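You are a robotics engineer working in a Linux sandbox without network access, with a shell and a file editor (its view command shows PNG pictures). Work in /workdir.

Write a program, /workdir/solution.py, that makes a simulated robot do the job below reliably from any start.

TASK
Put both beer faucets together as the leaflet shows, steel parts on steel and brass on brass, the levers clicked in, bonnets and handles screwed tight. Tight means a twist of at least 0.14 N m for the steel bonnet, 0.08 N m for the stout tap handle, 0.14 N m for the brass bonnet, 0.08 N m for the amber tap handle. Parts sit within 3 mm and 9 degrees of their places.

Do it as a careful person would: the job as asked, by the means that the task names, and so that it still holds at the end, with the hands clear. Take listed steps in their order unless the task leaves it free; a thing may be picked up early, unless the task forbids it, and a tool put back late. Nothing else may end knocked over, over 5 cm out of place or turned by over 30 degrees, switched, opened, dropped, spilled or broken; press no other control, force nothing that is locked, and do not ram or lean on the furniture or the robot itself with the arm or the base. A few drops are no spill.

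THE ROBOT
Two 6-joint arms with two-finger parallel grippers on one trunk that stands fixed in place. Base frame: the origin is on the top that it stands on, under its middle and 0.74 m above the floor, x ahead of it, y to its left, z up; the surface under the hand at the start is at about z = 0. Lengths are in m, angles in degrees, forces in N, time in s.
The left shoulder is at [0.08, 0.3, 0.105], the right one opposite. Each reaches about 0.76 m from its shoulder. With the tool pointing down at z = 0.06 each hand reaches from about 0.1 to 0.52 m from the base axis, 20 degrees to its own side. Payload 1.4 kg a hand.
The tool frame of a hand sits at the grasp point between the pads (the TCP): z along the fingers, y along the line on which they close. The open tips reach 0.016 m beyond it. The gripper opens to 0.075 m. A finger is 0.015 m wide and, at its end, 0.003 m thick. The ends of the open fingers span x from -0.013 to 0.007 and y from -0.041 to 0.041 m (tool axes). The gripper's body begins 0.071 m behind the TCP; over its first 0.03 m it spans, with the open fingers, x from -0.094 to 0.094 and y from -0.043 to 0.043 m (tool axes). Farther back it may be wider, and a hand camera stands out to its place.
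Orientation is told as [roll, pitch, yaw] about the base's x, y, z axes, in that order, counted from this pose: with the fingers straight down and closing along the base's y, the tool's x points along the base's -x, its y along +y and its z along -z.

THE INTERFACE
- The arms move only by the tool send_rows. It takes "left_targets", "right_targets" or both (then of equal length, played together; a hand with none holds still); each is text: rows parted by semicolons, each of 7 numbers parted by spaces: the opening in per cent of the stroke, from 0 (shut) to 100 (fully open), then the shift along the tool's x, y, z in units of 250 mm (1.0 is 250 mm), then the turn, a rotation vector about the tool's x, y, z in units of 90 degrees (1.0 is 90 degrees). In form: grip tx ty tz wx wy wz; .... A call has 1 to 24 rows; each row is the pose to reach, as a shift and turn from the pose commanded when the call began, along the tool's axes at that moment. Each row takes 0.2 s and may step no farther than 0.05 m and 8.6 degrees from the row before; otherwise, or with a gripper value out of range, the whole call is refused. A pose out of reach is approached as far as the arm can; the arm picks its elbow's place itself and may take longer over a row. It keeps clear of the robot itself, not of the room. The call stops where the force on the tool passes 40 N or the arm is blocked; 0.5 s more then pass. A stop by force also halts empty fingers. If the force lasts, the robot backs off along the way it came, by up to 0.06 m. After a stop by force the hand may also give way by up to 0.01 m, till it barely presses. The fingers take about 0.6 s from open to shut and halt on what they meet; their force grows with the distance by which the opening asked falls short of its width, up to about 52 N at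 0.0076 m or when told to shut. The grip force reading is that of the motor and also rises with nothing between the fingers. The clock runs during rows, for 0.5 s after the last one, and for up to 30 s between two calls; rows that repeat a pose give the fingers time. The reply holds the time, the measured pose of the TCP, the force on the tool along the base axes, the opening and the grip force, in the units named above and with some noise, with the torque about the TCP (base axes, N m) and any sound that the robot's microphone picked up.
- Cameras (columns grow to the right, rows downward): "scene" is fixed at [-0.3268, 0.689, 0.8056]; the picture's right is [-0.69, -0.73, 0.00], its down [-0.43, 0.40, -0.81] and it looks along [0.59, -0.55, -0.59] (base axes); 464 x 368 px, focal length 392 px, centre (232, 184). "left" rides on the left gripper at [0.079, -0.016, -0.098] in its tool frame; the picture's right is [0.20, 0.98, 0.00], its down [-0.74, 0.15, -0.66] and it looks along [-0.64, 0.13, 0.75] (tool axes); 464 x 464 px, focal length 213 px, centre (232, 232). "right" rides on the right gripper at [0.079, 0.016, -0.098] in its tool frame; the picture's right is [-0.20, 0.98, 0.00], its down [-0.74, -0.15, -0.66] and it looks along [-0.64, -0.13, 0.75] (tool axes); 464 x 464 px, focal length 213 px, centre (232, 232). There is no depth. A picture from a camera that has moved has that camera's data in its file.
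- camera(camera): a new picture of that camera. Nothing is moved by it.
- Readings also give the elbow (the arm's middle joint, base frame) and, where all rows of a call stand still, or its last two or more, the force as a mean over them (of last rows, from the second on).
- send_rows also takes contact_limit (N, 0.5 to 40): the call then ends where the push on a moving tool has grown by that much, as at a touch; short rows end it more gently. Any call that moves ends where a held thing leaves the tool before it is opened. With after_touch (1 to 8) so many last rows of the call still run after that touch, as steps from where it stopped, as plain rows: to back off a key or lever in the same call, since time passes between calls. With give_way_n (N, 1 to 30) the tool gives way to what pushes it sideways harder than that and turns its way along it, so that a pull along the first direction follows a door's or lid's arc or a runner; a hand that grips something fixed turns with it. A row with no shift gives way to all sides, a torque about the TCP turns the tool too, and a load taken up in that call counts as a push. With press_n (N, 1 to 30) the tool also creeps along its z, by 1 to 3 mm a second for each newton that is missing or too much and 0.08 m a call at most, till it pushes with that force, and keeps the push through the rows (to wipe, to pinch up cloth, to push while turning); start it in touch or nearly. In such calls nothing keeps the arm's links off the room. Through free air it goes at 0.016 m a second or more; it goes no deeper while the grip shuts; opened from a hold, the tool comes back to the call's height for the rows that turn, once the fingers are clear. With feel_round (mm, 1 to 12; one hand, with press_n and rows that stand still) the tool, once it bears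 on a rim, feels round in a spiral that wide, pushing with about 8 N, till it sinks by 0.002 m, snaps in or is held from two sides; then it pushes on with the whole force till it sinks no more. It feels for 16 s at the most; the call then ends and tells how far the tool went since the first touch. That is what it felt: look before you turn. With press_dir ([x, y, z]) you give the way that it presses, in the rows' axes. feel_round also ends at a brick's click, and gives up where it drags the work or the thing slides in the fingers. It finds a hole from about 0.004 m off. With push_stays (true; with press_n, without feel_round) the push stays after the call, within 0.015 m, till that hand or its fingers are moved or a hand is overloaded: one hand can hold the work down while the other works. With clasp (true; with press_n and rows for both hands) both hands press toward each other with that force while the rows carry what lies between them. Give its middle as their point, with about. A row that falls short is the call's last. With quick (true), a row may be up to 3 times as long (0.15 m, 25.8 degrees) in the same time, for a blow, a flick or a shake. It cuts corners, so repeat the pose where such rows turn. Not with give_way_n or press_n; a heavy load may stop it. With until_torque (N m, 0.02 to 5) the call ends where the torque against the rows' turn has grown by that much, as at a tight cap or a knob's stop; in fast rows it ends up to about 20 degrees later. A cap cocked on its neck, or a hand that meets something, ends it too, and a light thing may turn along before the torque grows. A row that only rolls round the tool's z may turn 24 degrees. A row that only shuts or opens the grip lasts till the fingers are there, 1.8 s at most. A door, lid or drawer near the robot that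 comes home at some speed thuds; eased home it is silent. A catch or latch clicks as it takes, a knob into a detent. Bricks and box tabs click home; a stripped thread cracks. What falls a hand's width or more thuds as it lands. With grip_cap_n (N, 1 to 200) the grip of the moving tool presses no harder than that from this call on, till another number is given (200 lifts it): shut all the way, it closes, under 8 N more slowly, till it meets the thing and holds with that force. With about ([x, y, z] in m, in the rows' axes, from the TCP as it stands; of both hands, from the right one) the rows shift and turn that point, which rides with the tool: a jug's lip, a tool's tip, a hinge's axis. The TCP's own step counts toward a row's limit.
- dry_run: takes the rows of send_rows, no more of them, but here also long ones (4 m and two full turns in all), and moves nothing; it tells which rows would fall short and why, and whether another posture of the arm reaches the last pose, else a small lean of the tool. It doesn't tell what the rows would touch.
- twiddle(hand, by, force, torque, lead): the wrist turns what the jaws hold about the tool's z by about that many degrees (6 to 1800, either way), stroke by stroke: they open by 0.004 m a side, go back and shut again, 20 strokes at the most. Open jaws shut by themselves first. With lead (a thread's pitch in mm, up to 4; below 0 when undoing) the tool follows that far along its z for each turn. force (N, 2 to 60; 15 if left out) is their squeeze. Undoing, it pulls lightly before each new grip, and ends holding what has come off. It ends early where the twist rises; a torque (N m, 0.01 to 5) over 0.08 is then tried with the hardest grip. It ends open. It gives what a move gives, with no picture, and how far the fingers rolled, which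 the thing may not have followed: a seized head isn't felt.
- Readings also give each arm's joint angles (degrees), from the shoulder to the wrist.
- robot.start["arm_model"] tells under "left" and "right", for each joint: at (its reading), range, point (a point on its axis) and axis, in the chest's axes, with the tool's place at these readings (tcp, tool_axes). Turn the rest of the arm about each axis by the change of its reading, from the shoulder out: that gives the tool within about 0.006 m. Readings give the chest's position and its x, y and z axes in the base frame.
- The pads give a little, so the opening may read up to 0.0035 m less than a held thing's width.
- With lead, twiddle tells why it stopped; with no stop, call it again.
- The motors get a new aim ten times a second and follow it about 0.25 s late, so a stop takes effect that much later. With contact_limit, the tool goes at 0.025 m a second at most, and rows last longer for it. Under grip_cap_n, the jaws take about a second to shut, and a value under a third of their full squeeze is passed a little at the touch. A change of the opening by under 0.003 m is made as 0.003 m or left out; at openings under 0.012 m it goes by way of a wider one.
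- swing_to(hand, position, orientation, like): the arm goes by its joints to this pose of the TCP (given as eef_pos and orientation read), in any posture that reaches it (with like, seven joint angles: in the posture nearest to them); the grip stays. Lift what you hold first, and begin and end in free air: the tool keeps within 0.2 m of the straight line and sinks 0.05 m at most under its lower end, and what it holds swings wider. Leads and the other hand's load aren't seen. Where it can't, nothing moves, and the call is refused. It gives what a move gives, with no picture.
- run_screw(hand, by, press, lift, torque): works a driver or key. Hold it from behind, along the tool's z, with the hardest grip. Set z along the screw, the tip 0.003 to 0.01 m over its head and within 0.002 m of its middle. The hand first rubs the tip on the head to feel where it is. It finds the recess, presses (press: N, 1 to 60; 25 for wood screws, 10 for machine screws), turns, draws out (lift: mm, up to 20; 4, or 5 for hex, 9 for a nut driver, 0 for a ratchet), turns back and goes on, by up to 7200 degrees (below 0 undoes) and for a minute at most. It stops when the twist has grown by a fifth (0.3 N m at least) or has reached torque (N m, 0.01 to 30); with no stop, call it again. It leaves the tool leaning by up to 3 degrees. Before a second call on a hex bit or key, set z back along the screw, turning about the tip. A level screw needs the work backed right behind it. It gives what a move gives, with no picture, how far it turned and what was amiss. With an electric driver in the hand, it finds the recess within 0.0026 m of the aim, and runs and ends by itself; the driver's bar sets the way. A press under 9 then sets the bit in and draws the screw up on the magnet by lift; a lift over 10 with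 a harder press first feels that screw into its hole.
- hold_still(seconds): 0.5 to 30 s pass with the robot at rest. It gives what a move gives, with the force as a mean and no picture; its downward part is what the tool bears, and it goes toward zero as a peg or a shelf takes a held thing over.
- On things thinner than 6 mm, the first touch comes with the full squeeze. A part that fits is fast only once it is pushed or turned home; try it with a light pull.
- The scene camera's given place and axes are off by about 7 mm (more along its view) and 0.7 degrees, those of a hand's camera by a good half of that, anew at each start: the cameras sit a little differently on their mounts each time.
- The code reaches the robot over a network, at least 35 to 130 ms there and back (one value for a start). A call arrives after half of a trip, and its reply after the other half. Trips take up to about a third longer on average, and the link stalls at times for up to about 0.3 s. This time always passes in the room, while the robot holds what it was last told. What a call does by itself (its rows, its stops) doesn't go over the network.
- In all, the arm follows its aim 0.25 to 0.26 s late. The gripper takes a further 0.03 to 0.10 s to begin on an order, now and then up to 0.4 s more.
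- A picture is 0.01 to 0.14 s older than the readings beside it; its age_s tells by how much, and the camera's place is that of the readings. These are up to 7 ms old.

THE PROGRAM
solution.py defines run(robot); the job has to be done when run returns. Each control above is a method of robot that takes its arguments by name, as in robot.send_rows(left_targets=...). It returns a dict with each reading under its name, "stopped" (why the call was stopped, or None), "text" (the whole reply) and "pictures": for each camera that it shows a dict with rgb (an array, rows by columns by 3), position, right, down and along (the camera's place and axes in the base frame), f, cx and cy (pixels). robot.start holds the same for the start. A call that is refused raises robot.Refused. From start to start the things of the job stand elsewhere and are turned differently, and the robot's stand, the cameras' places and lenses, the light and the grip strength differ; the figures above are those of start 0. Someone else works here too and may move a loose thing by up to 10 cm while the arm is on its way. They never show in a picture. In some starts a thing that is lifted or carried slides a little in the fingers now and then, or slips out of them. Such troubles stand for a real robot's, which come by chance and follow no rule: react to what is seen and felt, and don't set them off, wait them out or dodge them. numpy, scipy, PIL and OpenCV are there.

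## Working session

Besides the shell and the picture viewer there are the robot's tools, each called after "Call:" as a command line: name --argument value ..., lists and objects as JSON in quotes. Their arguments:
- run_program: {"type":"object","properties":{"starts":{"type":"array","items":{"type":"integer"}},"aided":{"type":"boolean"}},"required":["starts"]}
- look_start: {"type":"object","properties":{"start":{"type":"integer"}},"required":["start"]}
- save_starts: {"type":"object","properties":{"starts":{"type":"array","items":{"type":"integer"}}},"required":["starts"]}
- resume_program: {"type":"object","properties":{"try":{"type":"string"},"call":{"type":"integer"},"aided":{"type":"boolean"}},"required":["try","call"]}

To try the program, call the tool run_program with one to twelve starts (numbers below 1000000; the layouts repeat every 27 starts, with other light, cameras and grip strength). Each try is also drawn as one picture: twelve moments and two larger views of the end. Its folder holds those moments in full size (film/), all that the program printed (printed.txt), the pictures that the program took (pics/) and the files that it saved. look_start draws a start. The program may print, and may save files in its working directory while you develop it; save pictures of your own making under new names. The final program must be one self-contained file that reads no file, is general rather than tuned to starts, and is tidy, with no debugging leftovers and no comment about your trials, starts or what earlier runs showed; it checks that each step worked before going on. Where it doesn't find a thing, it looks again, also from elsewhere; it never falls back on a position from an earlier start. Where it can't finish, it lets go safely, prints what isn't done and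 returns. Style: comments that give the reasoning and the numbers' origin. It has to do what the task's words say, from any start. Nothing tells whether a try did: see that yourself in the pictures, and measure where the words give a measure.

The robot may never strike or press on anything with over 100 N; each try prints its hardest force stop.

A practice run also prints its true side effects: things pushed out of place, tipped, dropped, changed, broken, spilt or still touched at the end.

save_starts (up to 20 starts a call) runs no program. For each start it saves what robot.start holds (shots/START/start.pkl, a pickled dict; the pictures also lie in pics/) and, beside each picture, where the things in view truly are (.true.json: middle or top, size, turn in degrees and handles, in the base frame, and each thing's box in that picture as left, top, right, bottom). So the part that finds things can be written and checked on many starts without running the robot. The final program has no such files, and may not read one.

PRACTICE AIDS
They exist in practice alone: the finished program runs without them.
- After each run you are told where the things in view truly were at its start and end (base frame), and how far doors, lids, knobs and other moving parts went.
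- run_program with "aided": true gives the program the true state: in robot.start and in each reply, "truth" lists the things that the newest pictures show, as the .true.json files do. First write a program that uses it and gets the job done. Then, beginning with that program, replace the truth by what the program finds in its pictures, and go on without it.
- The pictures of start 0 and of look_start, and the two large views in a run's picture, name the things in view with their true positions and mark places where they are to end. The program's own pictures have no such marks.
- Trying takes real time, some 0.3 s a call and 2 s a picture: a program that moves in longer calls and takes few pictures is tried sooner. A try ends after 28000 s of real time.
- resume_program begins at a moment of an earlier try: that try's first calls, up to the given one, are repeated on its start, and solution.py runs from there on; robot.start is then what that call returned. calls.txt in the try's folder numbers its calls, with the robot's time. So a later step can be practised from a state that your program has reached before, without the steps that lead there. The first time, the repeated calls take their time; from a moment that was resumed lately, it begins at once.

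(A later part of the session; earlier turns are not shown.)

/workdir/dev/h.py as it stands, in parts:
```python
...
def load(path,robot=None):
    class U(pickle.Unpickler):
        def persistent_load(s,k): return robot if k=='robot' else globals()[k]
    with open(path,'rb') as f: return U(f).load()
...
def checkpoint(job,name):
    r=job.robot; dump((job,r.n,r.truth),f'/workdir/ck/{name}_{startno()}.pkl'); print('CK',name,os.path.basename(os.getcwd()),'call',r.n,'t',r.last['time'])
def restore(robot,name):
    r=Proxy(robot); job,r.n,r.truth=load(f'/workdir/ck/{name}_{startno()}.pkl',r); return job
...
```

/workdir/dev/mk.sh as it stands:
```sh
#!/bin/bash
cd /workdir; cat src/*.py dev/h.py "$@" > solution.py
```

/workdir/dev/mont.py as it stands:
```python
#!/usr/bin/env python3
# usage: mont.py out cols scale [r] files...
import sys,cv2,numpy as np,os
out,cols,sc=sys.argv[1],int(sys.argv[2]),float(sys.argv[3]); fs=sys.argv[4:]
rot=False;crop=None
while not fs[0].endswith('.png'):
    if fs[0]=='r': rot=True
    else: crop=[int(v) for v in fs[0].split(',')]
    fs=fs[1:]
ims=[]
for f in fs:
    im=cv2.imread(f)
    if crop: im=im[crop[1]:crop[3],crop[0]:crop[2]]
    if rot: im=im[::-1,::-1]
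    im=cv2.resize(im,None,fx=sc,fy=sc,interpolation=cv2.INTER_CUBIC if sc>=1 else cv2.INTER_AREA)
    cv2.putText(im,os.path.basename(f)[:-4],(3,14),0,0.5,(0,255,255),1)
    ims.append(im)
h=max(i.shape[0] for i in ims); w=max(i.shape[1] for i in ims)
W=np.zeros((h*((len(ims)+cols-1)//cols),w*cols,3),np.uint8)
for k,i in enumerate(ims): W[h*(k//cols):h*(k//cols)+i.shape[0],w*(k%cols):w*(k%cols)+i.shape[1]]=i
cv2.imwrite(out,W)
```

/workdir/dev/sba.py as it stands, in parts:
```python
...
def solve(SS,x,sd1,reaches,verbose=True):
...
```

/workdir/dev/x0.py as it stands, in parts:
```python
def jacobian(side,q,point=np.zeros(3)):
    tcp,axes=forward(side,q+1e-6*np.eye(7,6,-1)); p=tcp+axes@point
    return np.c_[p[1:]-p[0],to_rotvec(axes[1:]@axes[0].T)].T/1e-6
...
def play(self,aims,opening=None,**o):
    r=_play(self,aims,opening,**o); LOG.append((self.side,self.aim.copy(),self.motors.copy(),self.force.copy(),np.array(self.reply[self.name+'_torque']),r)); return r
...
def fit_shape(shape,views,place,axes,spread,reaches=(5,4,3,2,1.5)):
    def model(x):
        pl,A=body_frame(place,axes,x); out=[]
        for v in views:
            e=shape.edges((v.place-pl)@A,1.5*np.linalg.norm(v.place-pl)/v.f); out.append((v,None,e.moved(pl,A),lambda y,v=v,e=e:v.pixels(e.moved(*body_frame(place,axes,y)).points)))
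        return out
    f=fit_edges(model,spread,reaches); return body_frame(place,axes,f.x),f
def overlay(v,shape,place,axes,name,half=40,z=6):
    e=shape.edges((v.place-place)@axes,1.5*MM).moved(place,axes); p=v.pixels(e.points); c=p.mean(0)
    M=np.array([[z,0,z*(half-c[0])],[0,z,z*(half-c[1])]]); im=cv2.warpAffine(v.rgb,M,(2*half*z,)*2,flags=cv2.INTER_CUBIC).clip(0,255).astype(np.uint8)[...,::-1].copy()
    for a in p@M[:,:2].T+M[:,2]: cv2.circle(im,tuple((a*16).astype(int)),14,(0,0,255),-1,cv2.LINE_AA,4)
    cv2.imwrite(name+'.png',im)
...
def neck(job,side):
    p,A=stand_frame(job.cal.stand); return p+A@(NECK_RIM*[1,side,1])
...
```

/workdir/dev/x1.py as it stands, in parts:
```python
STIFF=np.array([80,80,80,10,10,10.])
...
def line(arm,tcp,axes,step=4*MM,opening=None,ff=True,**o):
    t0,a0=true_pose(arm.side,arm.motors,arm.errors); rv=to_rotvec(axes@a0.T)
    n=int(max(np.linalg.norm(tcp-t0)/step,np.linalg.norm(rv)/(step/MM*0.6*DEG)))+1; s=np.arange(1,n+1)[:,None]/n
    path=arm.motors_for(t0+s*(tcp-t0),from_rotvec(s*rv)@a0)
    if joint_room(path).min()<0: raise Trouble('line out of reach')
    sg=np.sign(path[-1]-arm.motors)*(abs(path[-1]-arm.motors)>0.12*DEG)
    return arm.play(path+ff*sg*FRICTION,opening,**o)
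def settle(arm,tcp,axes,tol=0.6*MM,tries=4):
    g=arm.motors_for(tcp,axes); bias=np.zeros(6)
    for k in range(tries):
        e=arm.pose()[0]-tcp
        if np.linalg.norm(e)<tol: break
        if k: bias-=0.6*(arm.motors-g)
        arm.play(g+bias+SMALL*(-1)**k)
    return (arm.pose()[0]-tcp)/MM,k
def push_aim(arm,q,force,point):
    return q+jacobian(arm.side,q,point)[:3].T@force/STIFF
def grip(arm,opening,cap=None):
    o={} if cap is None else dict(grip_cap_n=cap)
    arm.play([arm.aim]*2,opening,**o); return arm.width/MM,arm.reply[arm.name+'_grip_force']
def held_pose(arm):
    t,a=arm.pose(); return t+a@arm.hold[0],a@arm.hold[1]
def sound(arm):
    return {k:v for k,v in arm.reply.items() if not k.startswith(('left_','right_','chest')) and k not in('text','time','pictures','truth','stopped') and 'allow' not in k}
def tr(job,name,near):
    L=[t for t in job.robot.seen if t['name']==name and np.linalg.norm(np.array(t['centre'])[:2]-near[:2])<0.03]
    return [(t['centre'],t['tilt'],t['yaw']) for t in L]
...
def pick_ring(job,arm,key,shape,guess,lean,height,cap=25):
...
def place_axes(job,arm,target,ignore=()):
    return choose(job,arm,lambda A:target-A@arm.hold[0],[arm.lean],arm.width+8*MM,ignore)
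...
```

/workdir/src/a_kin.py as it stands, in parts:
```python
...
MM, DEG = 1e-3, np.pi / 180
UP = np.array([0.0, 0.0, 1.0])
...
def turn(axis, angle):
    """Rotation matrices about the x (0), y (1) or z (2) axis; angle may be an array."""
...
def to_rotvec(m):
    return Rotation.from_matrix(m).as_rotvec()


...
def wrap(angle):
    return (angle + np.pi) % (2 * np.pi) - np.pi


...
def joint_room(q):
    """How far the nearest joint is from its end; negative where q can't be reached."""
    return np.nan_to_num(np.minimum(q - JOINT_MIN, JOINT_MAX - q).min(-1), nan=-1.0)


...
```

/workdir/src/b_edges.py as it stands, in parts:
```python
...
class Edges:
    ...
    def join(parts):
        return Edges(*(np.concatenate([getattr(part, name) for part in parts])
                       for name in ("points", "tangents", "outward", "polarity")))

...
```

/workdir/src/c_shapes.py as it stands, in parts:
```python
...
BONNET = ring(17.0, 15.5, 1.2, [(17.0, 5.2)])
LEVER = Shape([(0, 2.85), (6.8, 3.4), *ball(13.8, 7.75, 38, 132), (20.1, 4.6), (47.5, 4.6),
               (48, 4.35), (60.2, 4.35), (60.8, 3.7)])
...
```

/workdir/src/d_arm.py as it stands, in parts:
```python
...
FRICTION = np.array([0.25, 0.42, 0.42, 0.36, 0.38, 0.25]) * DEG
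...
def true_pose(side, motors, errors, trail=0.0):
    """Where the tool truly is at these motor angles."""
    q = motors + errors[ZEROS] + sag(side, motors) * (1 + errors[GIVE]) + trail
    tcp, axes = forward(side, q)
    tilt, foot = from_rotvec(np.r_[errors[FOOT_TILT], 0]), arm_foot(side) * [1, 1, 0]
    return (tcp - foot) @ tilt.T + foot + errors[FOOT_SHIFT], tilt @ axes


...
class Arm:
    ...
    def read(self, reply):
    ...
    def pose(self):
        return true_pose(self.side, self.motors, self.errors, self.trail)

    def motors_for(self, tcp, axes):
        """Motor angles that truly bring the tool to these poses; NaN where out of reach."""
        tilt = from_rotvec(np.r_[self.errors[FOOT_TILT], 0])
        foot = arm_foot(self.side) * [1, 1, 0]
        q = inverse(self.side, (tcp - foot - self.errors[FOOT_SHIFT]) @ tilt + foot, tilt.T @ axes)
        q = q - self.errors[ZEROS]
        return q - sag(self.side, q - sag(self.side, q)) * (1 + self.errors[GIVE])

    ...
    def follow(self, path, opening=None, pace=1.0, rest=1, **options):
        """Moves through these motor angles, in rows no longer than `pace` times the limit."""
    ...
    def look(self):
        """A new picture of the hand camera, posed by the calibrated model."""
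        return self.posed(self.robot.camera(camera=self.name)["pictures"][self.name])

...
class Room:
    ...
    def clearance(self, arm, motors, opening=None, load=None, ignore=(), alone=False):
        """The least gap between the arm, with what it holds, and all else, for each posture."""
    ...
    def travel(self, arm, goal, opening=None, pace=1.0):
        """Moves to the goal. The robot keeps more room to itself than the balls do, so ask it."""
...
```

Call:
resume_program --try "022_start1" --call 162 --aided true

```text
start 1: the program ran to its end; ended at 366 s after 67 calls; force stops 0; side effects: faucet bonnet1 is still touched; picture: runs/023_start1/film.png
truly, at the start (base frame, m): lever seat middle [0.424, 0.169, 0.005], turned 100.0 degrees; steel collar middle [0.44, 0.054, 0.007], turned 103.0 degrees; lever seat middle [0.482, -0.186, 0.005], turned 127.0 degrees; bearing cup middle [0.5, -0.296, 0.006], turned 45.0 degrees; steel bonnet middle [0.133, -0.151, 0.009], turned 83.0 degrees; stout tap handle middle [0.147, 0.002, 0.013], turned 138.0 degrees; brass lever middle [0.217, 0.132, 0.007], turned 0.0 degrees; brass bonnet middle [0.28, 0.133, 0.009], turned 102.0 degrees; amber tap handle middle [0.332, -0.225, 0.011], turned -107.0 degrees; drying board middle [0.36, -0.305, 0.014], turned -90.0 degrees; drying board middle [0.36, 0.205, 0.014], turned -90.0 degrees; leaflet middle [0.597, 0.315, 0.133], turned -78.0 degrees; faucet parts card middle [0.614, -0.28, 0.142], turned -89.0 degrees
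truly, at the end (base frame, m): lever seat middle [0.482, -0.186, 0.005], turned 127.0 degrees; bearing cup middle [0.235, -0.111, 0.128], turned 0.0 degrees; steel bonnet middle [0.133, -0.151, 0.009], turned 83.0 degrees; stout tap handle middle [0.147, 0.002, 0.013], turned 138.0 degrees; brass lever middle [0.236, -0.112, 0.136], turned 118.0 degrees; brass bonnet middle [0.235, -0.11, 0.162], turned 64.0 degrees; amber tap handle middle [0.332, -0.225, 0.011], turned -107.0 degrees; drying board middle [0.36, -0.305, 0.014], turned -90.0 degrees; faucet parts card middle [0.614, -0.28, 0.142], turned -89.0 degrees; drying board middle [0.36, 0.205, 0.014], turned -90.0 degrees
ring [ 499.58 -291.32    0.15] share 0.92
pick facing 90.0 -15.009832717824617
settle (array([-0.07,  0.38,  0.51]), 3)
grip (15.2, 22.9) [-0.06  0.    0.  ]
width 15.2 hold [ 2.92  0.   20.56] 22.0078245607466
place 45.0 42.84676696914246
(array([-0.18,  0.53,  0.2 ]), 3)
lever top [ 1.71 -0.5  -0.7 ] [ 0.03 -0.01  1.  ] 0.3524590163934426
on [-0.57 -0.93 -5.63] [-1.  -0.1 -0.6]
down [ 0.42 -0.41 -1.49] [1.6 2.  2.7] {'head pan, tilt': [-4.7, 59.1]}
(26.4, 0.0) {'head pan, tilt': [-4.7, 59.1]}
[([0.235, -0.11, 0.129], 2, 1.0)] [([0.235, -0.11, 0.136], 1, 118.0)]
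CK cup 023_start1 call 203 t 321.6
ring [276.44 136.97   0.12] share 0.55
pick facing -29.999999999999996 3.9617864276501584
settle (array([ 0.01,  0.13, -0.07]), 0)
grip (30.4, 22.4) [-0.35  0.26 -2.39]
width 30.4 hold [ 0.91  0.   18.14] 21.748282370949074
place -67.5 40.82425181064723
(array([ 0.14,  0.04, -0.25]), 3)
lever top [0.86 0.11 0.45] [ 0.01 -0.    1.  ] 0.5245901639344263
on [ -1.81   4.84 -11.16] [-1.4  4.4 -3.2]
down [ 0.18 -0.43 21.26] [ 1.5 -0.7  8.3] {'head pan, tilt': [-4.7, 59.1]}
[([0.235, -0.11, 0.162], 3, 64.0)]
CK bonnet 023_start1 call 229 t 366.3
```

```bash
cd /workdir/runs/023_start1 && python3 ../../dev/mont.py ../../tmp/m.png 3 1 "bearing cup0_held.png" cup_hover.png cup_after.png "brass bonnet0_see0.png" "brass bonnet0_see1.png" "brass bonnet0_held.png" bonnet_hover.png bonnet_on.png
```

```text
(no output)
```

View /workdir/tmp/m.png

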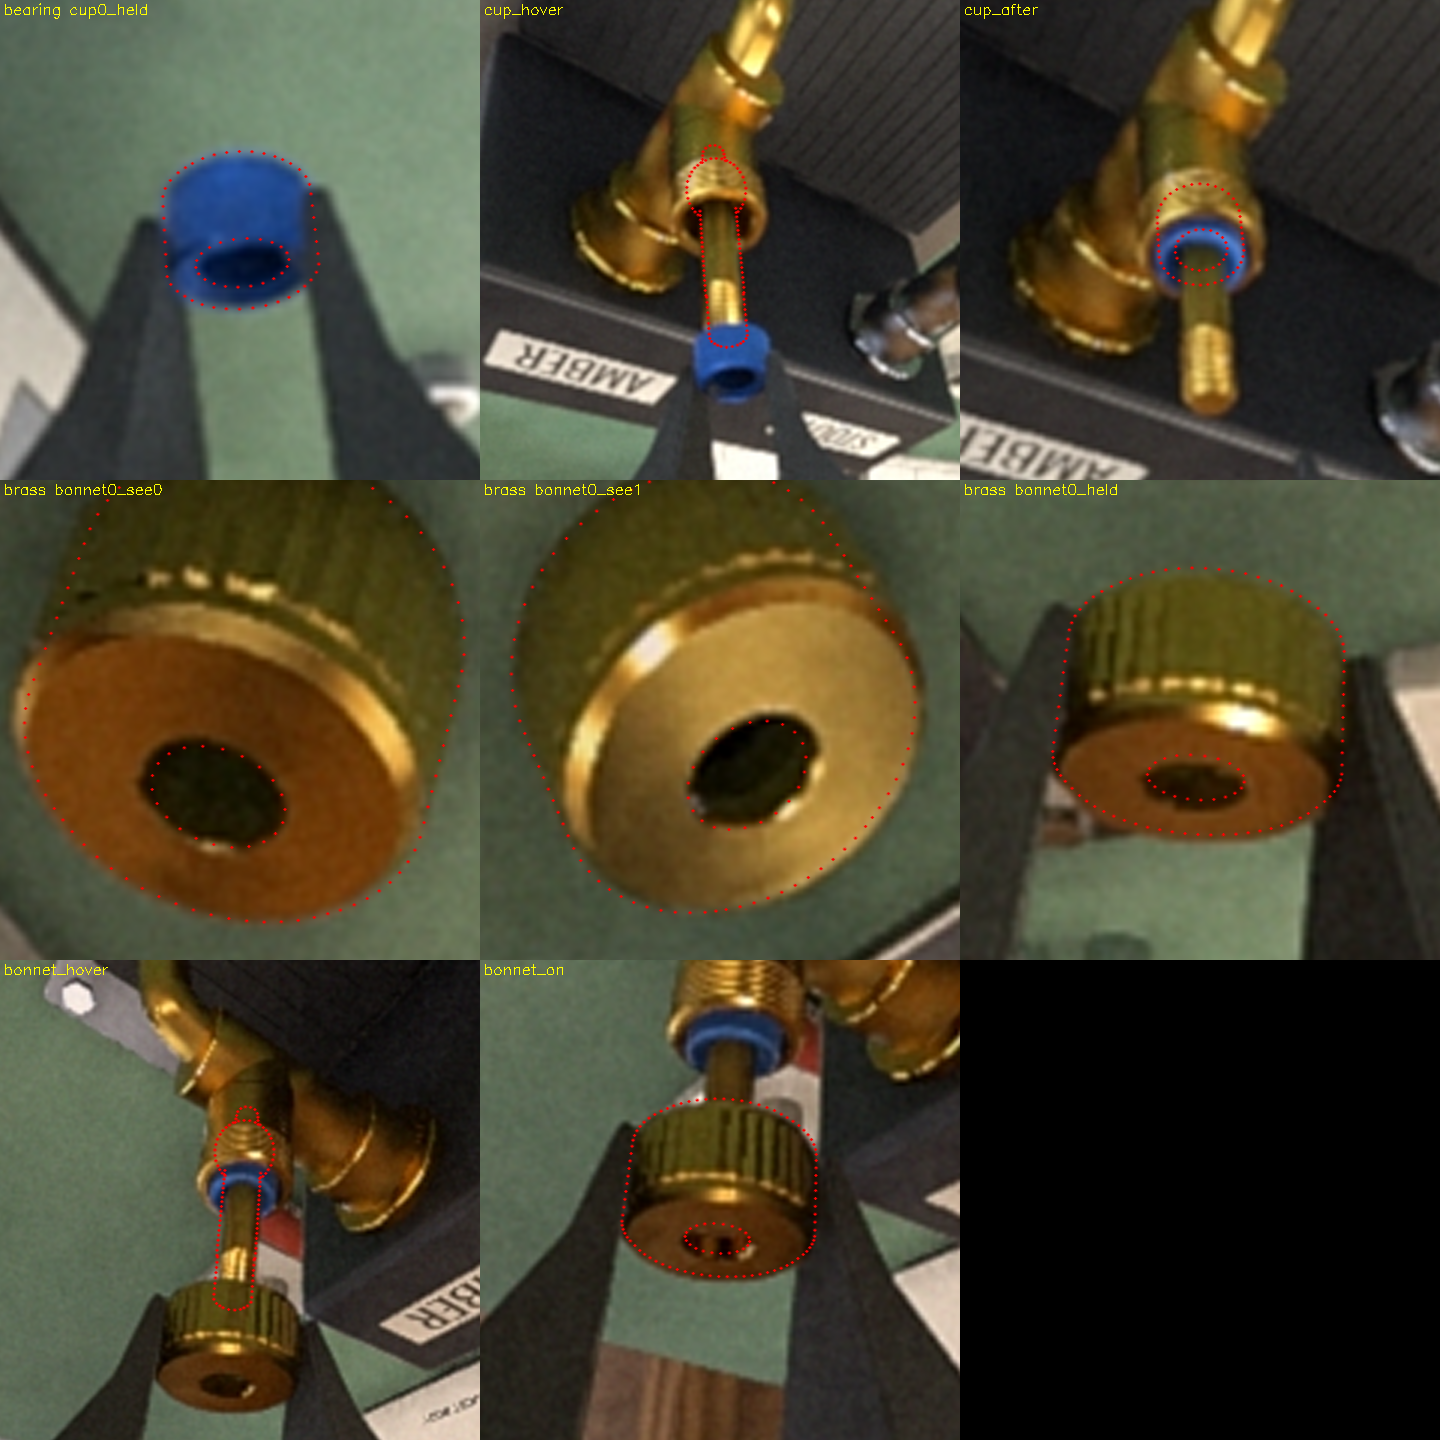

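```bash
cd /workdir && cat >> dev/x1.py <<'E'
def about(N,ang,T,A,dz=0):
    R=turn(2,np.asarray(ang)); return N+R@(T-N)+np.multiply.outer(dz,UP),R@A
def stroke(arm,N,T,A,a0,a1,push,pitch,point,step=6*DEG,opening=None,**o):
    n=int(abs(a1-a0)/step)+1; ang=np.linspace(a0,a1,n+1)
    t,a=about(N,ang,T,A,pitch*(ang-a0)/2/np.pi); q=arm.motors_for(t,a)
    ff=np.clip(np.gradient(q,axis=0)/(0.3*DEG),-1,1)*FRICTION
    aims=np.array([push_aim(arm,x,-push*UP,point) for x in q])+ff
    s=arm.play(aims[1:],opening,**o); return s,q[-1]
def wrench(arm,q,point,ff=0):
    J=jacobian(arm.side,arm.motors,point); return np.linalg.solve(J.T,STIFF*(arm.aim-arm.motors-ff))
E
cat > dev/t3.py <<'E'
def run(robot):
    job=restore(robot,'bonnet'); arm=job.arms[1]; N=neck(job,-1)
    top=N+0.0354*UP; A,T,F,c=place_axes(job,arm,top+0.003*UP,('lv',)); T=T-0.003*UP
    arm.follow([arm.motors]); line(arm,T+0.018*UP,A); settle(arm,T+0.018*UP,A,1*MM)
    v=arm.look()
    (pl,B),f=fit_shape(LEVER,[v],N-0.0254*UP,np.eye(3),[0.5*MM,0.5*MM,0.3*MM,4*DEG,4*DEG]); off=(pl+B[:,2]*LEVER.length-top)*[1,1,0]; print('lever top',off/MM,B[:,2],f.share,tr(job,'brass lever',N)); overlay(v,LEVER,pl,B,'hover',80,3)
    line(arm,T+off-0.010*UP,A,2*MM); print(settle(arm,T+off-0.010*UP,A,0.5*MM))
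    line(arm,T+off-0.018*UP,A,1.5*MM); print((held_pose(arm)[0]-top)/MM,arm.force)
    line(arm,T-0.037*UP,A,2*MM); print((held_pose(arm)[0]-N)/MM,arm.force,sound(arm))
    v=arm.look(); print(tr(job,'brass bonnet',N),tr(job,'brass lever',N)); overlay(v,BONNET,*held_pose(arm),'bonnet_on',60,4); checkpoint(job,'bonnet2')
    T=T-0.037*UP
    ang=np.arange(-180,181,5)*DEG; t,a=about(N,ang,T,A); m=arm.motors_for(t,a); ok=(joint_room(m)>2*DEG)&(job.room.clearance(arm,m,0.04,ignore=('lv',))>0); print(ang[ok]/DEG)
    lo,hi=-40*DEG,40*DEG; a0=0; z=0
    for k in range(8):
        s,q=stroke(arm,N,T+z*UP,A,a0,lo,3,1.5*MM,arm.hold[0]); z-=1.5*MM*(a0-lo)/2/np.pi; p,a=held_pose(arm); w=wrench(arm,q,arm.hold[0]); arm.look()
        print(k,s,(p-N)/MM,'lag %.1f'%(to_rotvec(arm.pose()[1]@true_pose(arm.side,q,arm.errors)[1].T)[2]/DEG),w,arm.reply['left_torque'],arm.reply.get('heard'),tr(job,'brass bonnet',N))
        arm.play([q],0.040); stroke(arm,N,T+z*UP,A,lo,hi,0,0,arm.hold[0]); a0=hi; grip(arm,0,15)
    v=arm.look(); overlay(v,BONNET,*held_pose(arm),'bonnet_s',60,4); job.z=z; job.T,job.A=T,A; checkpoint(job,'bonnet3')
E
dev/mk.sh dev/t_cal.py dev/x0.py dev/x1.py dev/t3.py
```

```text
(no output)
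```

Call:
resume_program --try "023_start1" --call 229 --aided true

```text
start 1: the program crashed; ended at 366 s after 2 calls; force stops 0; side effects: none; picture: runs/024_start1/film.png
truly, at the start (base frame, m): lever seat middle [0.424, 0.169, 0.005], turned 100.0 degrees; steel collar middle [0.44, 0.054, 0.007], turned 103.0 degrees; lever seat middle [0.482, -0.186, 0.005], turned 127.0 degrees; bearing cup middle [0.5, -0.296, 0.006], turned 45.0 degrees; steel bonnet middle [0.133, -0.151, 0.009], turned 83.0 degrees; stout tap handle middle [0.147, 0.002, 0.013], turned 138.0 degrees; brass lever middle [0.217, 0.132, 0.007], turned 0.0 degrees; brass bonnet middle [0.28, 0.133, 0.009], turned 102.0 degrees; amber tap handle middle [0.332, -0.225, 0.011], turned -107.0 degrees; drying board middle [0.36, -0.305, 0.014], turned -90.0 degrees; drying board middle [0.36, 0.205, 0.014], turned -90.0 degrees; leaflet middle [0.597, 0.315, 0.133], turned -78.0 degrees; faucet parts card middle [0.614, -0.28, 0.142], turned -89.0 degrees
truly, at the end (base frame, m): steel collar middle [0.44, 0.054, 0.007], turned 103.0 degrees; lever seat middle [0.482, -0.186, 0.005], turned 127.0 degrees; steel lever middle [0.423, 0.018, 0.007], turned -154.0 degrees; steel bonnet middle [0.133, -0.151, 0.009], turned 83.0 degrees; stout tap handle middle [0.147, 0.002, 0.013], turned 138.0 degrees; brass lever middle [0.235, -0.11, 0.136], turned 118.0 degrees; brass bonnet middle [0.515, 0.17, 0.015], turned -164.0 degrees; amber tap handle middle [0.332, -0.225, 0.011], turned -107.0 degrees; drying board middle [0.361, 0.21, 0.014], turned -90.0 degrees; drying board middle [0.36, -0.305, 0.014], turned -90.0 degrees; leaflet middle [0.597, 0.315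, 0.133], turned -78.0 degrees; faucet parts card middle [0.614, -0.28, 0.142], turned -89.0 degrees
Traceback (most recent call last):
  File "solution.py", line 690, in play
    reply = self.robot.send_rows(**self.rows(batch), **options)
  File "solution.py", line 1058, in call
    s.n+=1; rep=f(**k); s.note(rep)
                ~^^^^^
Refused: row 1 steps farther than a row can; nothing moved

The above exception was the direct cause of the following exception:

Traceback (most recent call last):
  File "solution.py", line 1257, in run
    arm.follow([arm.motors]); line(arm,T+0.018*UP,A); settle(arm,T+0.018*UP,A,1*MM)
                              ~~~~^^^^^^^^^^^^^^^^^^
  File "solution.py", line 1171, in line
    return arm.play(path+ff*sg*FRICTION,opening,**o)
           ~~~~~~~~^^^^^^^^^^^^^^^^^^^^^^^^^^^^^^^^^
  File "solution.py", line 1123, in play
    r=_play(self,aims,opening,**o); LOG.append((self.side,self.aim.copy(),self.motors.copy(),self.force.copy(),np.array(self.reply[self.name+'_torque']),r)); return r
  File "solution.py", line 692, in play
    raise Trouble(f"a move was refused ({refusal})") from refusal
<run_path>.Trouble: a move was refused (row 1 steps farther than a row can; nothing moved)
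```

View /workdir/runs/024_start1/film.png

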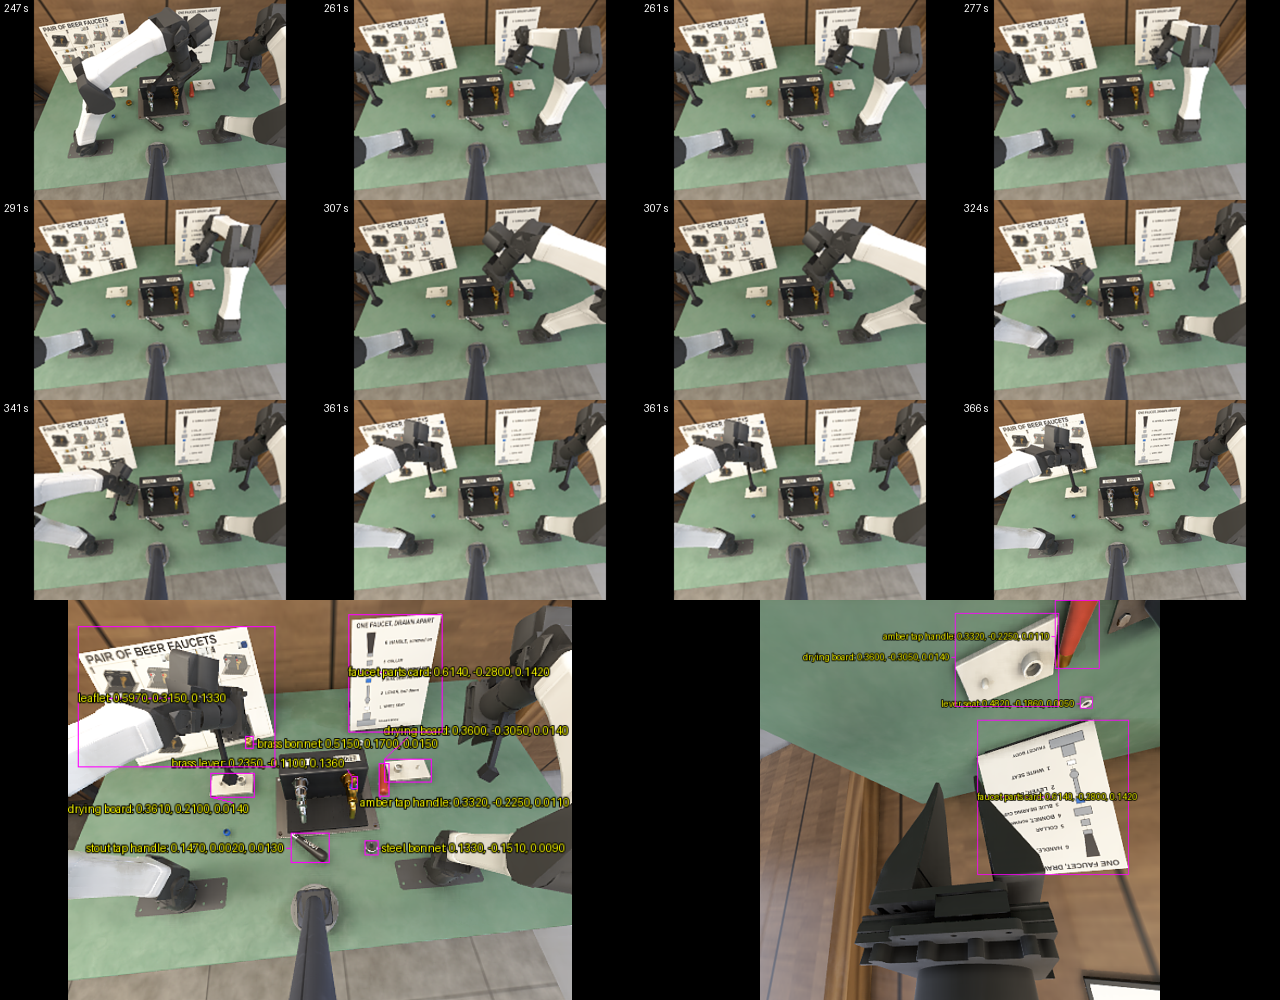

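```bash
cd /workdir && wc -l runs/02[1-4]_start1/calls.txt; head -3 runs/023_start1/calls.txt;  tail -3 runs/023_start1/calls.txt; head -3 runs/024_start1/calls.txt; tail -3 runs/024_start1/calls.txt; ls runs/024_start1 runs/023_start1
```

```text
  144 runs/021_start1/calls.txt
  162 runs/022_start1/calls.txt
  229 runs/023_start1/calls.txt
  230 runs/024_start1/calls.txt
  765 total
1 1.5 s send_rows
2 2.8 s send_rows
3 2.9 s dry_run
227 362.8 s send_rows
228 366.3 s send_rows
229 366.4 s camera
1 1.5 s send_rows
2 2.8 s send_rows
3 2.9 s dry_run
228 364.5 s send_rows
229 364.6 s camera
230 365.7 s send_rows
runs/023_start1:
bearing cup0_held.png
bearing cup0_see0.png
bearing cup0_see1.png
bonnet_hover.png
bonnet_on.png
brass bonnet0_held.png
brass bonnet0_see0.png
brass bonnet0_see1.png
calls.txt
cup_after.png
cup_hover.png
film
film.png
pics
printed.txt
solution.py

runs/024_start1:
calls.txt
film
film.png
pics
printed.txt
solution.py
```

```bash
cd /workdir && python3 - <<'E'
s=open('dev/t3.py').read()
s=s.replace("""    job=restore(robot,'bonnet'); arm=job.arms[1]; N=neck(job,-1)
""","""    job=restore(robot,'cup'); arm=job.arms[1]; N=neck(job,-1)
    pick_ring(job,arm,'brass bonnet0',BONNET,np.array([0.278,0.137,0]),22,5*MM)
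""").replace("arm.follow([arm.motors]); line(arm,T+0.018*UP,A);","arm.load=np.array([[*(arm.hold[0]+arm.hold[1][:,2]*0.008),0.016]]); job.room.travel(arm,arm.motors_for(T+0.018*UP,A)); arm.load=arm.load[:0];")
open('dev/t3.py','w').write(s)
E
dev/mk.sh dev/t_cal.py dev/x0.py dev/x1.py dev/t3.py
```

```text
(no output)
```

Call:
resume_program --try "023_start1" --call 203 --aided true

```text
start 1: the program ran to its end; ended at 461 s after 73 calls; force stops 0; side effects: faucet bonnet1 is still touched; picture: runs/025_start1/film.png
truly, at the start (base frame, m): lever seat middle [0.424, 0.169, 0.005], turned 100.0 degrees; steel collar middle [0.44, 0.054, 0.007], turned 103.0 degrees; lever seat middle [0.482, -0.186, 0.005], turned 127.0 degrees; bearing cup middle [0.5, -0.296, 0.006], turned 45.0 degrees; steel bonnet middle [0.133, -0.151, 0.009], turned 83.0 degrees; stout tap handle middle [0.147, 0.002, 0.013], turned 138.0 degrees; brass lever middle [0.217, 0.132, 0.007], turned 0.0 degrees; brass bonnet middle [0.28, 0.133, 0.009], turned 102.0 degrees; amber tap handle middle [0.332, -0.225, 0.011], turned -107.0 degrees; drying board middle [0.36, -0.305, 0.014], turned -90.0 degrees; drying board middle [0.36, 0.205, 0.014], turned -90.0 degrees; leaflet middle [0.597, 0.315, 0.133], turned -78.0 degrees; faucet parts card middle [0.614, -0.28, 0.142], turned -89.0 degrees
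truly, at the end (base frame, m): lever seat middle [0.482, -0.186, 0.005], turned 127.0 degrees; steel bonnet middle [0.133, -0.151, 0.009], turned 83.0 degrees; stout tap handle middle [0.147, 0.002, 0.013], turned 138.0 degrees; brass lever middle [0.235, -0.11, 0.136], turned 118.0 degrees; brass bonnet middle [0.235, -0.11, 0.134], turned -169.0 degrees; amber tap handle middle [0.332, -0.225, 0.011], turned -107.0 degrees; drying board middle [0.36, -0.305, 0.014], turned -90.0 degrees; faucet parts card middle [0.614, -0.28, 0.142], turned -89.0 degrees; drying board middle [0.36, 0.205, 0.014], turned -90.0 degrees
ring [276.52 136.96   0.02] share 0.47
pick facing -29.999999999999996 3.9558343293435696
settle (array([ 0.11, -0.6 ,  0.05]), 3)
grip (30.4, 21.8) [0. 0. 0.]
width 30.4 hold [ 2.81  0.   20.13] 22.132703690830038
lever top [-2.63  4.53 -0.  ] [-0.05  0.07  1.  ] 0.5535714285714286 [([0.235, -0.11, 0.136], 1, 118.0)]
(array([-0.02, -0.2 ,  3.13]), 3)
[-2.39  3.71 -7.07] [ 0.9 -3.   6.8]
[ 0.54 -0.28  1.29] [-1.5  1.   4.1] {'head pan, tilt': [-4.7, 59.1]}
[([0.235, -0.11, 0.136], 0, 66.0)] [([0.235, -0.11, 0.136], 1, 118.0)]
CK bonnet2 025_start1 call 235 t 382.8
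[-60. -55. -50. -45. -40. -35. -30. -25. -20. -15. -10.  -5.   0.   5.  10.  15.  20.  25.  30.  35.  40.  45.  50.  55.  60.  65.]
0 None [ 0.12 -0.2   0.55] lag 0.3 [ 4.8  -7.38  1.37  2.25  1.17 -0.56] [-0.05, -0.08, 0.08] None [([0.235, -0.11, 0.136], 0, 26.0)]
1 None [ 1.12  0.71 -2.34] lag 0.1 [  9.02 -15.26   7.96   4.72   2.27  -0.94] [-0.03, -0.11, 0.05] None [([0.235, -0.11, 0.136], 0, -54.0)]
2 None [ 0.71  0.02 -4.78] lag 0.2 [  7.63 -12.02   6.43   3.8    1.92  -0.82] [-0.06, -0.14, 0.11] None [([0.235, -0.11, 0.135], 0, -133.0)]
3 None [ 0.97  0.69 -2.44] lag 0.4 [  7.78 -13.26   6.24   4.1    1.94  -0.87] [-0.01, -0.06, 0.13] None [([0.235, -0.11, 0.135], 0, 149.0)]
4 None [ 0.9   0.52 -2.85] lag 0.2 [  6.84 -11.23   4.79   3.46   1.72  -0.74] [0.02, 0.06, 0.11] None [([0.235, -0.11, 0.135], 0, 69.0)]
5 None [ 0.88  0.55 -4.37] lag 0.1 [ 3.07 -4.38  0.13  1.34  0.81 -0.35] [-0.01, -0.19, 0.08] None [([0.235, -0.11, 0.134], 0, -9.0)]
6 None [ 0.69 -0.23 -4.44] lag 0.1 [  8.04 -14.08   7.2    4.41   1.98  -0.87] [-0.03, -0.07, 0.1] None [([0.235, -0.11, 0.134], 0, -89.0)]
7 None [ 0.32 -0.11 -4.65] lag 0.0 [  8.46 -14.26   7.3    4.46   2.09  -0.89] [-0.14, -0.09, 0.06] None [([0.235, -0.11, 0.134], 0, -169.0)]
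CK bonnet3 025_start1 call 276 t 461.2
```

```bash
cd /workdir && cat > dev/t3.py <<'E'
def run(robot):
    job=restore(robot,'bonnet3'); arm=job.arms[1]; N=neck(job,-1); z,T,A=job.z,job.T,job.A
    lo,hi=-40*DEG,40*DEG; a0=hi; n=0; last=None
    for k in range(22):
        s,q=stroke(arm,N,T+z*UP,A,a0,lo,1,1.5*MM,arm.hold[0]); z-=1.5*MM*(a0-lo)/2/np.pi; p,a=held_pose(arm); arm.look(); t=tr(job,'brass bonnet',N); lag=to_rotvec(arm.pose()[1]@true_pose(arm.side,q,arm.errors)[1].T)[2]/DEG
        print(k,s,(p-N)/MM,'lag %.1f'%lag,(arm.aim-arm.motors)[[0,4,5]]/DEG,arm.reply['left_torque'][2],arm.reply.get('heard'),t)
        if t and last is not None and abs(wrap((t[0][2]-last)*DEG))<70*DEG: n+=1
        if t: last=t[0][2]
        if n>=3: break
        arm.play([q],0.040); stroke(arm,N,T+z*UP,A,lo,hi,0,0,arm.hold[0]); a0=hi; grip(arm,0,[8,8,12][n])
    arm.play([q],0.040)
    v=arm.look(); overlay(v,BONNET,*held_pose(arm),'bonnet_s',60,4); job.z=z; job.T,job.A=T,A; checkpoint(job,'bonnet4')
E
dev/mk.sh dev/t_cal.py dev/x0.py dev/x1.py dev/t3.py
```

```text
(no output)
```

Call:
resume_program --try "025_start1" --call 276 --aided true

```text
start 1: the program ran to its end; ended at 547 s after 44 calls; force stops 0; side effects: none; picture: runs/026_start1/film.png
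truly, at the start (base frame, m): lever seat middle [0.424, 0.169, 0.005], turned 100.0 degrees; steel collar middle [0.44, 0.054, 0.007], turned 103.0 degrees; lever seat middle [0.482, -0.186, 0.005], turned 127.0 degrees; bearing cup middle [0.5, -0.296, 0.006], turned 45.0 degrees; steel bonnet middle [0.133, -0.151, 0.009], turned 83.0 degrees; stout tap handle middle [0.147, 0.002, 0.013], turned 138.0 degrees; brass lever middle [0.217, 0.132, 0.007], turned 0.0 degrees; brass bonnet middle [0.28, 0.133, 0.009], turned 102.0 degrees; amber tap handle middle [0.332, -0.225, 0.011], turned -107.0 degrees; drying board middle [0.36, -0.305, 0.014], turned -90.0 degrees; drying board middle [0.36, 0.205, 0.014], turned -90.0 degrees; leaflet middle [0.597, 0.315, 0.133], turned -78.0 degrees; faucet parts card middle [0.614, -0.28, 0.142], turned -89.0 degrees
truly, at the end (base frame, m): lever seat middle [0.482, -0.186, 0.005], turned 127.0 degrees; steel bonnet middle [0.133, -0.151, 0.009], turned 83.0 degrees; stout tap handle middle [0.147, 0.002, 0.013], turned 138.0 degrees; brass lever middle [0.235, -0.11, 0.136], turned 118.0 degrees; brass bonnet middle [0.235, -0.11, 0.132], turned 64.0 degrees; amber tap handle middle [0.332, -0.225, 0.011], turned -107.0 degrees; drying board middle [0.36, -0.305, 0.014], turned -90.0 degrees; faucet parts card middle [0.614, -0.28, 0.142], turned -89.0 degrees; drying board middle [0.36, 0.205, 0.014], turned -90.0 degrees
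0 None [ 0.59 -0.28 -5.36] lag 0.3 [-0.14 -0.56 -0.61] 0.1 None [([0.235, -0.11, 0.133], 0, 109.0)]
1 None [ 0.93  0.06 -5.48] lag 0.1 [-0.04 -0.33 -0.32] 0.12 None [([0.235, -0.11, 0.133], 0, 32.0)]
2 None [ 0.73 -0.64 -6.67] lag 0.1 [-0.1  -0.31 -0.28] 0.05 None [([0.235, -0.11, 0.133], 0, -47.0)]
3 None [ 0.86  0.16 -6.03] lag 0.1 [-0.07 -0.38 -0.25] 0.07 None [([0.235, -0.11, 0.132], 0, -124.0)]
4 None [ 0.99  0.27 -6.15] lag 0.2 [-0.02 -0.35 -0.41] 0.12 None [([0.235, -0.11, 0.132], 0, 156.0)]
5 None [ 0.84  1.14 -6.42] lag 0.5 [ 0.01 -0.42 -0.63] 0.2 None [([0.235, -0.11, 0.132], 0, 85.0)]
6 None [ 0.68 -0.41 -6.66] lag 0.5 [-0.06 -0.33 -0.78] 0.19 None [([0.235, -0.11, 0.132], 0, 76.0)]
7 None [ 0.75  0.38 -8.42] lag 1.0 [ 0.   -0.46 -1.23] 0.2 None [([0.235, -0.11, 0.132], 0, 73.0)]
8 None [ 0.75 -0.03 -7.66] lag 1.3 [ 0.02 -0.33 -1.5 ] 0.28 None [([0.235, -0.11, 0.132], 0, 64.0)]
CK bonnet4 026_start1 call 320 t 547.3
```

```bash
cd /workdir && cat > dev/t3.py <<'E'
def run(robot):
    job=restore(robot,'bonnet4'); arm=job.arms[1]; N=neck(job,-1); z,T,A=job.z,job.T,job.A
    lo,hi=-40*DEG,40*DEG; z=-0.0045
    stroke(arm,N,T+z*UP,A,lo,hi,0,0,arm.hold[0])
    for cap in (16,20,25,32,40,200):
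        g=grip(arm,0,cap); out=[]
        for a in np.arange(40,-1,-10):
            s,q=stroke(arm,N,T+z*UP,A,a*DEG,(a-10)*DEG,0,0,arm.hold[0]); lag=to_rotvec(arm.pose()[1]@true_pose(arm.side,q,arm.errors)[1].T)[2]/DEG
            out.append('%.1f/%.2f/%.2f'%(lag,(arm.aim-arm.motors)[5]/DEG,arm.reply['left_torque'][2]))
            if s or arm.reply.get('heard'): print(s,arm.reply.get('heard'))
        arm.play([q],0.040); arm.look(); print(cap,g,*out,tr(job,'brass bonnet',N))
        stroke(arm,N,T+z*UP,A,-10*DEG,hi,0,0,arm.hold[0])
E
dev/mk.sh dev/t_cal.py dev/x0.py dev/x1.py dev/t3.py
```

```text
(no output)
```

Call:
resume_program --try "026_start1" --call 320 --aided true

```text
start 1: the program ran to its end; ended at 614 s after 55 calls; force stops 0; side effects: none; picture: runs/027_start1/film.png
truly, at the start (base frame, m): lever seat middle [0.424, 0.169, 0.005], turned 100.0 degrees; steel collar middle [0.44, 0.054, 0.007], turned 103.0 degrees; lever seat middle [0.482, -0.186, 0.005], turned 127.0 degrees; bearing cup middle [0.5, -0.296, 0.006], turned 45.0 degrees; steel bonnet middle [0.133, -0.151, 0.009], turned 83.0 degrees; stout tap handle middle [0.147, 0.002, 0.013], turned 138.0 degrees; brass lever middle [0.217, 0.132, 0.007], turned 0.0 degrees; brass bonnet middle [0.28, 0.133, 0.009], turned 102.0 degrees; amber tap handle middle [0.332, -0.225, 0.011], turned -107.0 degrees; drying board middle [0.36, -0.305, 0.014], turned -90.0 degrees; drying board middle [0.36, 0.205, 0.014], turned -90.0 degrees; leaflet middle [0.597, 0.315, 0.133], turned -78.0 degrees; faucet parts card middle [0.614, -0.28, 0.142], turned -89.0 degrees
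truly, at the end (base frame, m): lever seat middle [0.482, -0.186, 0.005], turned 127.0 degrees; steel bonnet middle [0.133, -0.151, 0.009], turned 83.0 degrees; stout tap handle middle [0.147, 0.002, 0.013], turned 138.0 degrees; brass lever middle [0.235, -0.11, 0.136], turned 118.0 degrees; brass bonnet middle [0.235, -0.11, 0.132], turned 64.0 degrees; amber tap handle middle [0.332, -0.225, 0.011], turned -107.0 degrees; drying board middle [0.36, -0.305, 0.014], turned -90.0 degrees; faucet parts card middle [0.614, -0.28, 0.142], turned -89.0 degrees; drying board middle [0.36, 0.205, 0.014], turned -90.0 degrees
16 (30.7, 14.7) 0.7/-0.82/0.19 1.1/-1.20/0.27 0.5/-0.61/0.24 1.0/-1.15/0.23 0.7/-0.85/0.22 [([0.235, -0.11, 0.132], 0, 64.0)]
20 (30.7, 20.5) 0.8/-1.07/0.28 1.6/-1.78/0.30 0.8/-0.90/0.22 1.2/-1.42/0.27 1.1/-1.21/0.27 [([0.235, -0.11, 0.132], 0, 64.0)]
25 (30.7, 22.6) 0.9/-1.03/0.25 1.8/-1.88/0.35 1.4/-1.53/0.27 1.4/-1.57/0.33 1.1/-1.38/0.29 [([0.235, -0.11, 0.132], 0, 64.0)]
32 (30.4, 27.8) 1.0/-1.22/0.23 2.2/-2.31/0.46 1.5/-1.60/0.35 1.8/-1.94/0.36 2.0/-2.18/0.38 [([0.235, -0.11, 0.132], 0, 64.0)]
40 (30.4, 37.0) 1.6/-1.69/0.31 2.6/-2.65/0.54 1.8/-1.88/0.40 1.9/-2.06/0.41 2.0/-2.31/0.45 [([0.235, -0.11, 0.132], 0, 64.0)]
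200 (30.099999999999998, 52.0) 2.0/-2.11/0.38 4.1/-4.10/0.83 2.7/-2.79/0.58 2.9/-3.10/0.62 2.8/-3.10/0.65 [([0.235, -0.11, 0.132], 0, 64.0)]
```

```bash
cd /workdir
cat dev/plot.py; python3 - <<'E'
import glob,json,numpy as np
for d in sorted(glob.glob('/workdir/shots/*'),key=lambda s:int(s.split('/')[-1])):
    T={}
    for f in glob.glob(d+'/**/*.true.json',recursive=True):
        j=json.load(open(f)); j=j['things'] if isinstance(j,dict) else j
        for t in j: T[(t['name'],tuple(t['centre']))]=t
    print(d.split('/')[-1],' | '.join('%s %d,%d,%d'%(''.join(w[:2] for w in k[0].split()),*[1000*c for c in k[1]]) for k in sorted(T)))
E
```

```text
import cv2,numpy as np
COL=[(0,0,220),(0,150,0),(220,0,0),(0,160,220),(200,0,200),(160,160,0),(0,0,0)]
def plot(ys,title='',w=400,h=240,xs=None,dots=True):
    im=np.full((h,w,3),255,np.uint8); ys=[np.asarray(y,float) for y in ys]
    xs=[np.arange(len(y)) for y in ys] if xs is None else [np.asarray(x,float) for x in xs]
    lo,hi=min(np.nanmin(y) for y in ys),max(np.nanmax(y) for y in ys); hi+=1e-9; a,b=min(x.min() for x in xs),max(x.max() for x in xs)+1e-9
    if lo<0<hi: yy=int(h-15-(0-lo)/(hi-lo)*(h-35)); cv2.line(im,(0,yy),(w,yy),(200,200,200))
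    for k,(x,y) in enumerate(zip(xs,ys)):
        p=np.c_[35+(x-a)/(b-a)*(w-45),h-15-(y-lo)/(hi-lo)*(h-35)]; p=p[np.isfinite(p).all(1)].astype(np.int32)
        if dots!='only': cv2.polylines(im,[p],False,COL[k%7],1,cv2.LINE_AA)
        if dots:
            for q in p: cv2.circle(im,tuple(map(int,q)),2,COL[k%7],-1)
    for t,p in[(title,(60,12)),('%.3g'%hi,(0,25)),('%.3g'%lo,(0,h-15)),('%.3g'%a,(35,h-2)),('%.3g'%b,(w-45,h-2))]: cv2.putText(im,t,p,0,0.4,(0,0,0))
    return im
def grid(ims,cols,path='/workdir/tmp/m.png'):
    h=max(i.shape[0] for i in ims); w=max(i.shape[1] for i in ims)
    W=np.zeros((h*((len(ims)+cols-1)//cols),w*cols,3),np.uint8)
    for k,i in enumerate(ims): W[h*(k//cols):h*(k//cols)+i.shape[0],w*(k%cols):w*(k%cols)+i.shape[1]]=i
    cv2.imwrite(path,W)
0 amtaha 402,-305,11 | becu 450,145,6 | brbo 394,180,9 | brle 295,218,7 | drbo 338,-228,14 | drbo 360,305,14 | fapaca 581,-264,142 | le 597,410,133 | lese 326,-376,5 | stbo 179,-209,9 | stle 339,-99,9 | sttaha 168,202,12
1 amtaha 332,-225,11 | becu 500,-296,6 | brbo 280,133,9 | brle 217,132,7 | drbo 360,-305,14 | drbo 360,205,14 | fapaca 614,-280,142 | le 597,315,133 | lese 424,169,5 | lese 482,-186,5 | stbo 133,-151,9 | stco 440,54,7 | sttaha 147,2,13
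2 amtaha 279,-257,11 | becu 423,172,6 | brbo 299,401,9 | brle 175,225,7 | drbo 360,-205,14 | drbo 360,305,14 | fapaca 603,-260,142 | le 595,436,133 | stbo 469,-340,9 | sttaha 199,406,11
3 amtaha 243,-387,11 | brbo 243,307,9 | brle 189,128,7 | drbo 329,-348,14 | drbo 360,205,14 | fapaca 573,-321,142 | le 575,303,133 | lese 409,-131,5 | stbo 487,-116,9 | stco 288,227,7 | sttaha 333,133,12
4 amtaha 444,-195,11 | becu 102,139,6 | brbo 356,170,9 | brco 117,-173,7 | brle 253,289,9 | drbo 310,313,14 | drbo 355,-247,14 | fapaca 592,-352,142 | le 545,351,133 | lese 176,203,5 | lese 279,-246,5 | stbo 266,-294,9 | stle 156,-41,7 | sttaha 298,403,16
5 amtaha 271,-388,11 | becu 354,159,6 | brbo 146,268,9 | brle 215,364,7 | drbo 279,244,14 | drbo 310,-255,14 | fapaca 526,-347,142 | le 556,391,133 | lese 80,99,5 | stbo 169,-286,9 | stco 86,-1,7 | stle 336,-167,7 | sttaha 307,218,21
6 amtaha 341,-220,12 | becu 254,275,6 | brco 161,-55,7 | brle 333,333,7 | drbo 360,-305,14 | drbo 360,205,14 | fapaca 522,-361,142 | le 568,226,133 | lese 282,-368,5 | lese 458,-87,5 | stbo 102,-132,9 | stco 131,65,7 | stle 264,-297,7 | sttaha 175,166,11
8 amtaha 335,-399,11 | becu 253,-246,6 | brbo 106,17,9 | brco 509,-49,7 | brle 275,201,7 | drbo 367,208,14 | drbo 386,-284,14 | fapaca 565,-253,142 | le 604,331,133 | lese 125,-102,5 | lese 292,314,5 | stbo 278,-294,9 | stco 176,211,7 | stle 437,-275,11 | sttaha 412,92,11
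9 amtaha 270,-304,11 | becu 279,-283,6 | becu 292,291,6 | brbo 148,57,9 | brle 356,265,7 | drbo 293,-406,14 | drbo 360,155,14 | fapaca 592,-357,142 | le 573,268,133 | lese 418,-222,5 | stbo 129,-210,9 | stco 254,245,7 | stle 440,-34,7 | sttaha 212,205,11
10 amtaha 332,-143,12 | becu 448,-131,6 | brbo 402,103,9 | brco 95,14,7 | brle 361,334,7 | drbo 246,279,14 | drbo 260,-222,14 | fapaca 580,-323,142 | le 517,394,133 | lese 7,-161,5 | stbo 335,-361,9 | stco 321,416,7 | stle 83,-133,7 | sttaha 226,275,21
11 becu 466,-154,6 | brle 214,121,7 | drbo 338,207,14 | drbo 360,-305,14 | fapaca 610,-347,142 | le 598,325,133 | stbo 89,-121,9 | stco 195,229,7 | stle 435,-138,7 | sttaha 391,250,11
12 amtaha 182,-306,11 | becu 359,-373,6 | becu 362,149,6 | brbo 149,109,9 | brco 126,-67,7 | brle 233,357,7 | drbo 360,-255,14 | drbo 360,255,14 | fapaca 633,-329,142 | le 526,359,133 | lese 341,-157,5 | stco 474,80,7 | stle 290,-389,7 | sttaha 163,291,11
13 amtaha 319,-217,11 | becu 131,-250,6 | brbo 98,427,9 | brco 71,39,7 | brle 126,25,7 | drbo 360,305,14 | drbo 387,-200,14 | fapaca 623,-249,142 | le 570,387,133 | lese 146,-143,5 | stbo 338,-293,9 | stco 173,241,7 | stle 391,-86,7 | sttaha 226,214,13
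```

```bash
cd /workdir && python3 dev/mont.py tmp/m.png 4 0.9 $(for i in 1 2 3 4 5 6 8 9 10 11 12 13; do ls shots/$i/pics/*scene.png; done)
```

```text
(no output)
```

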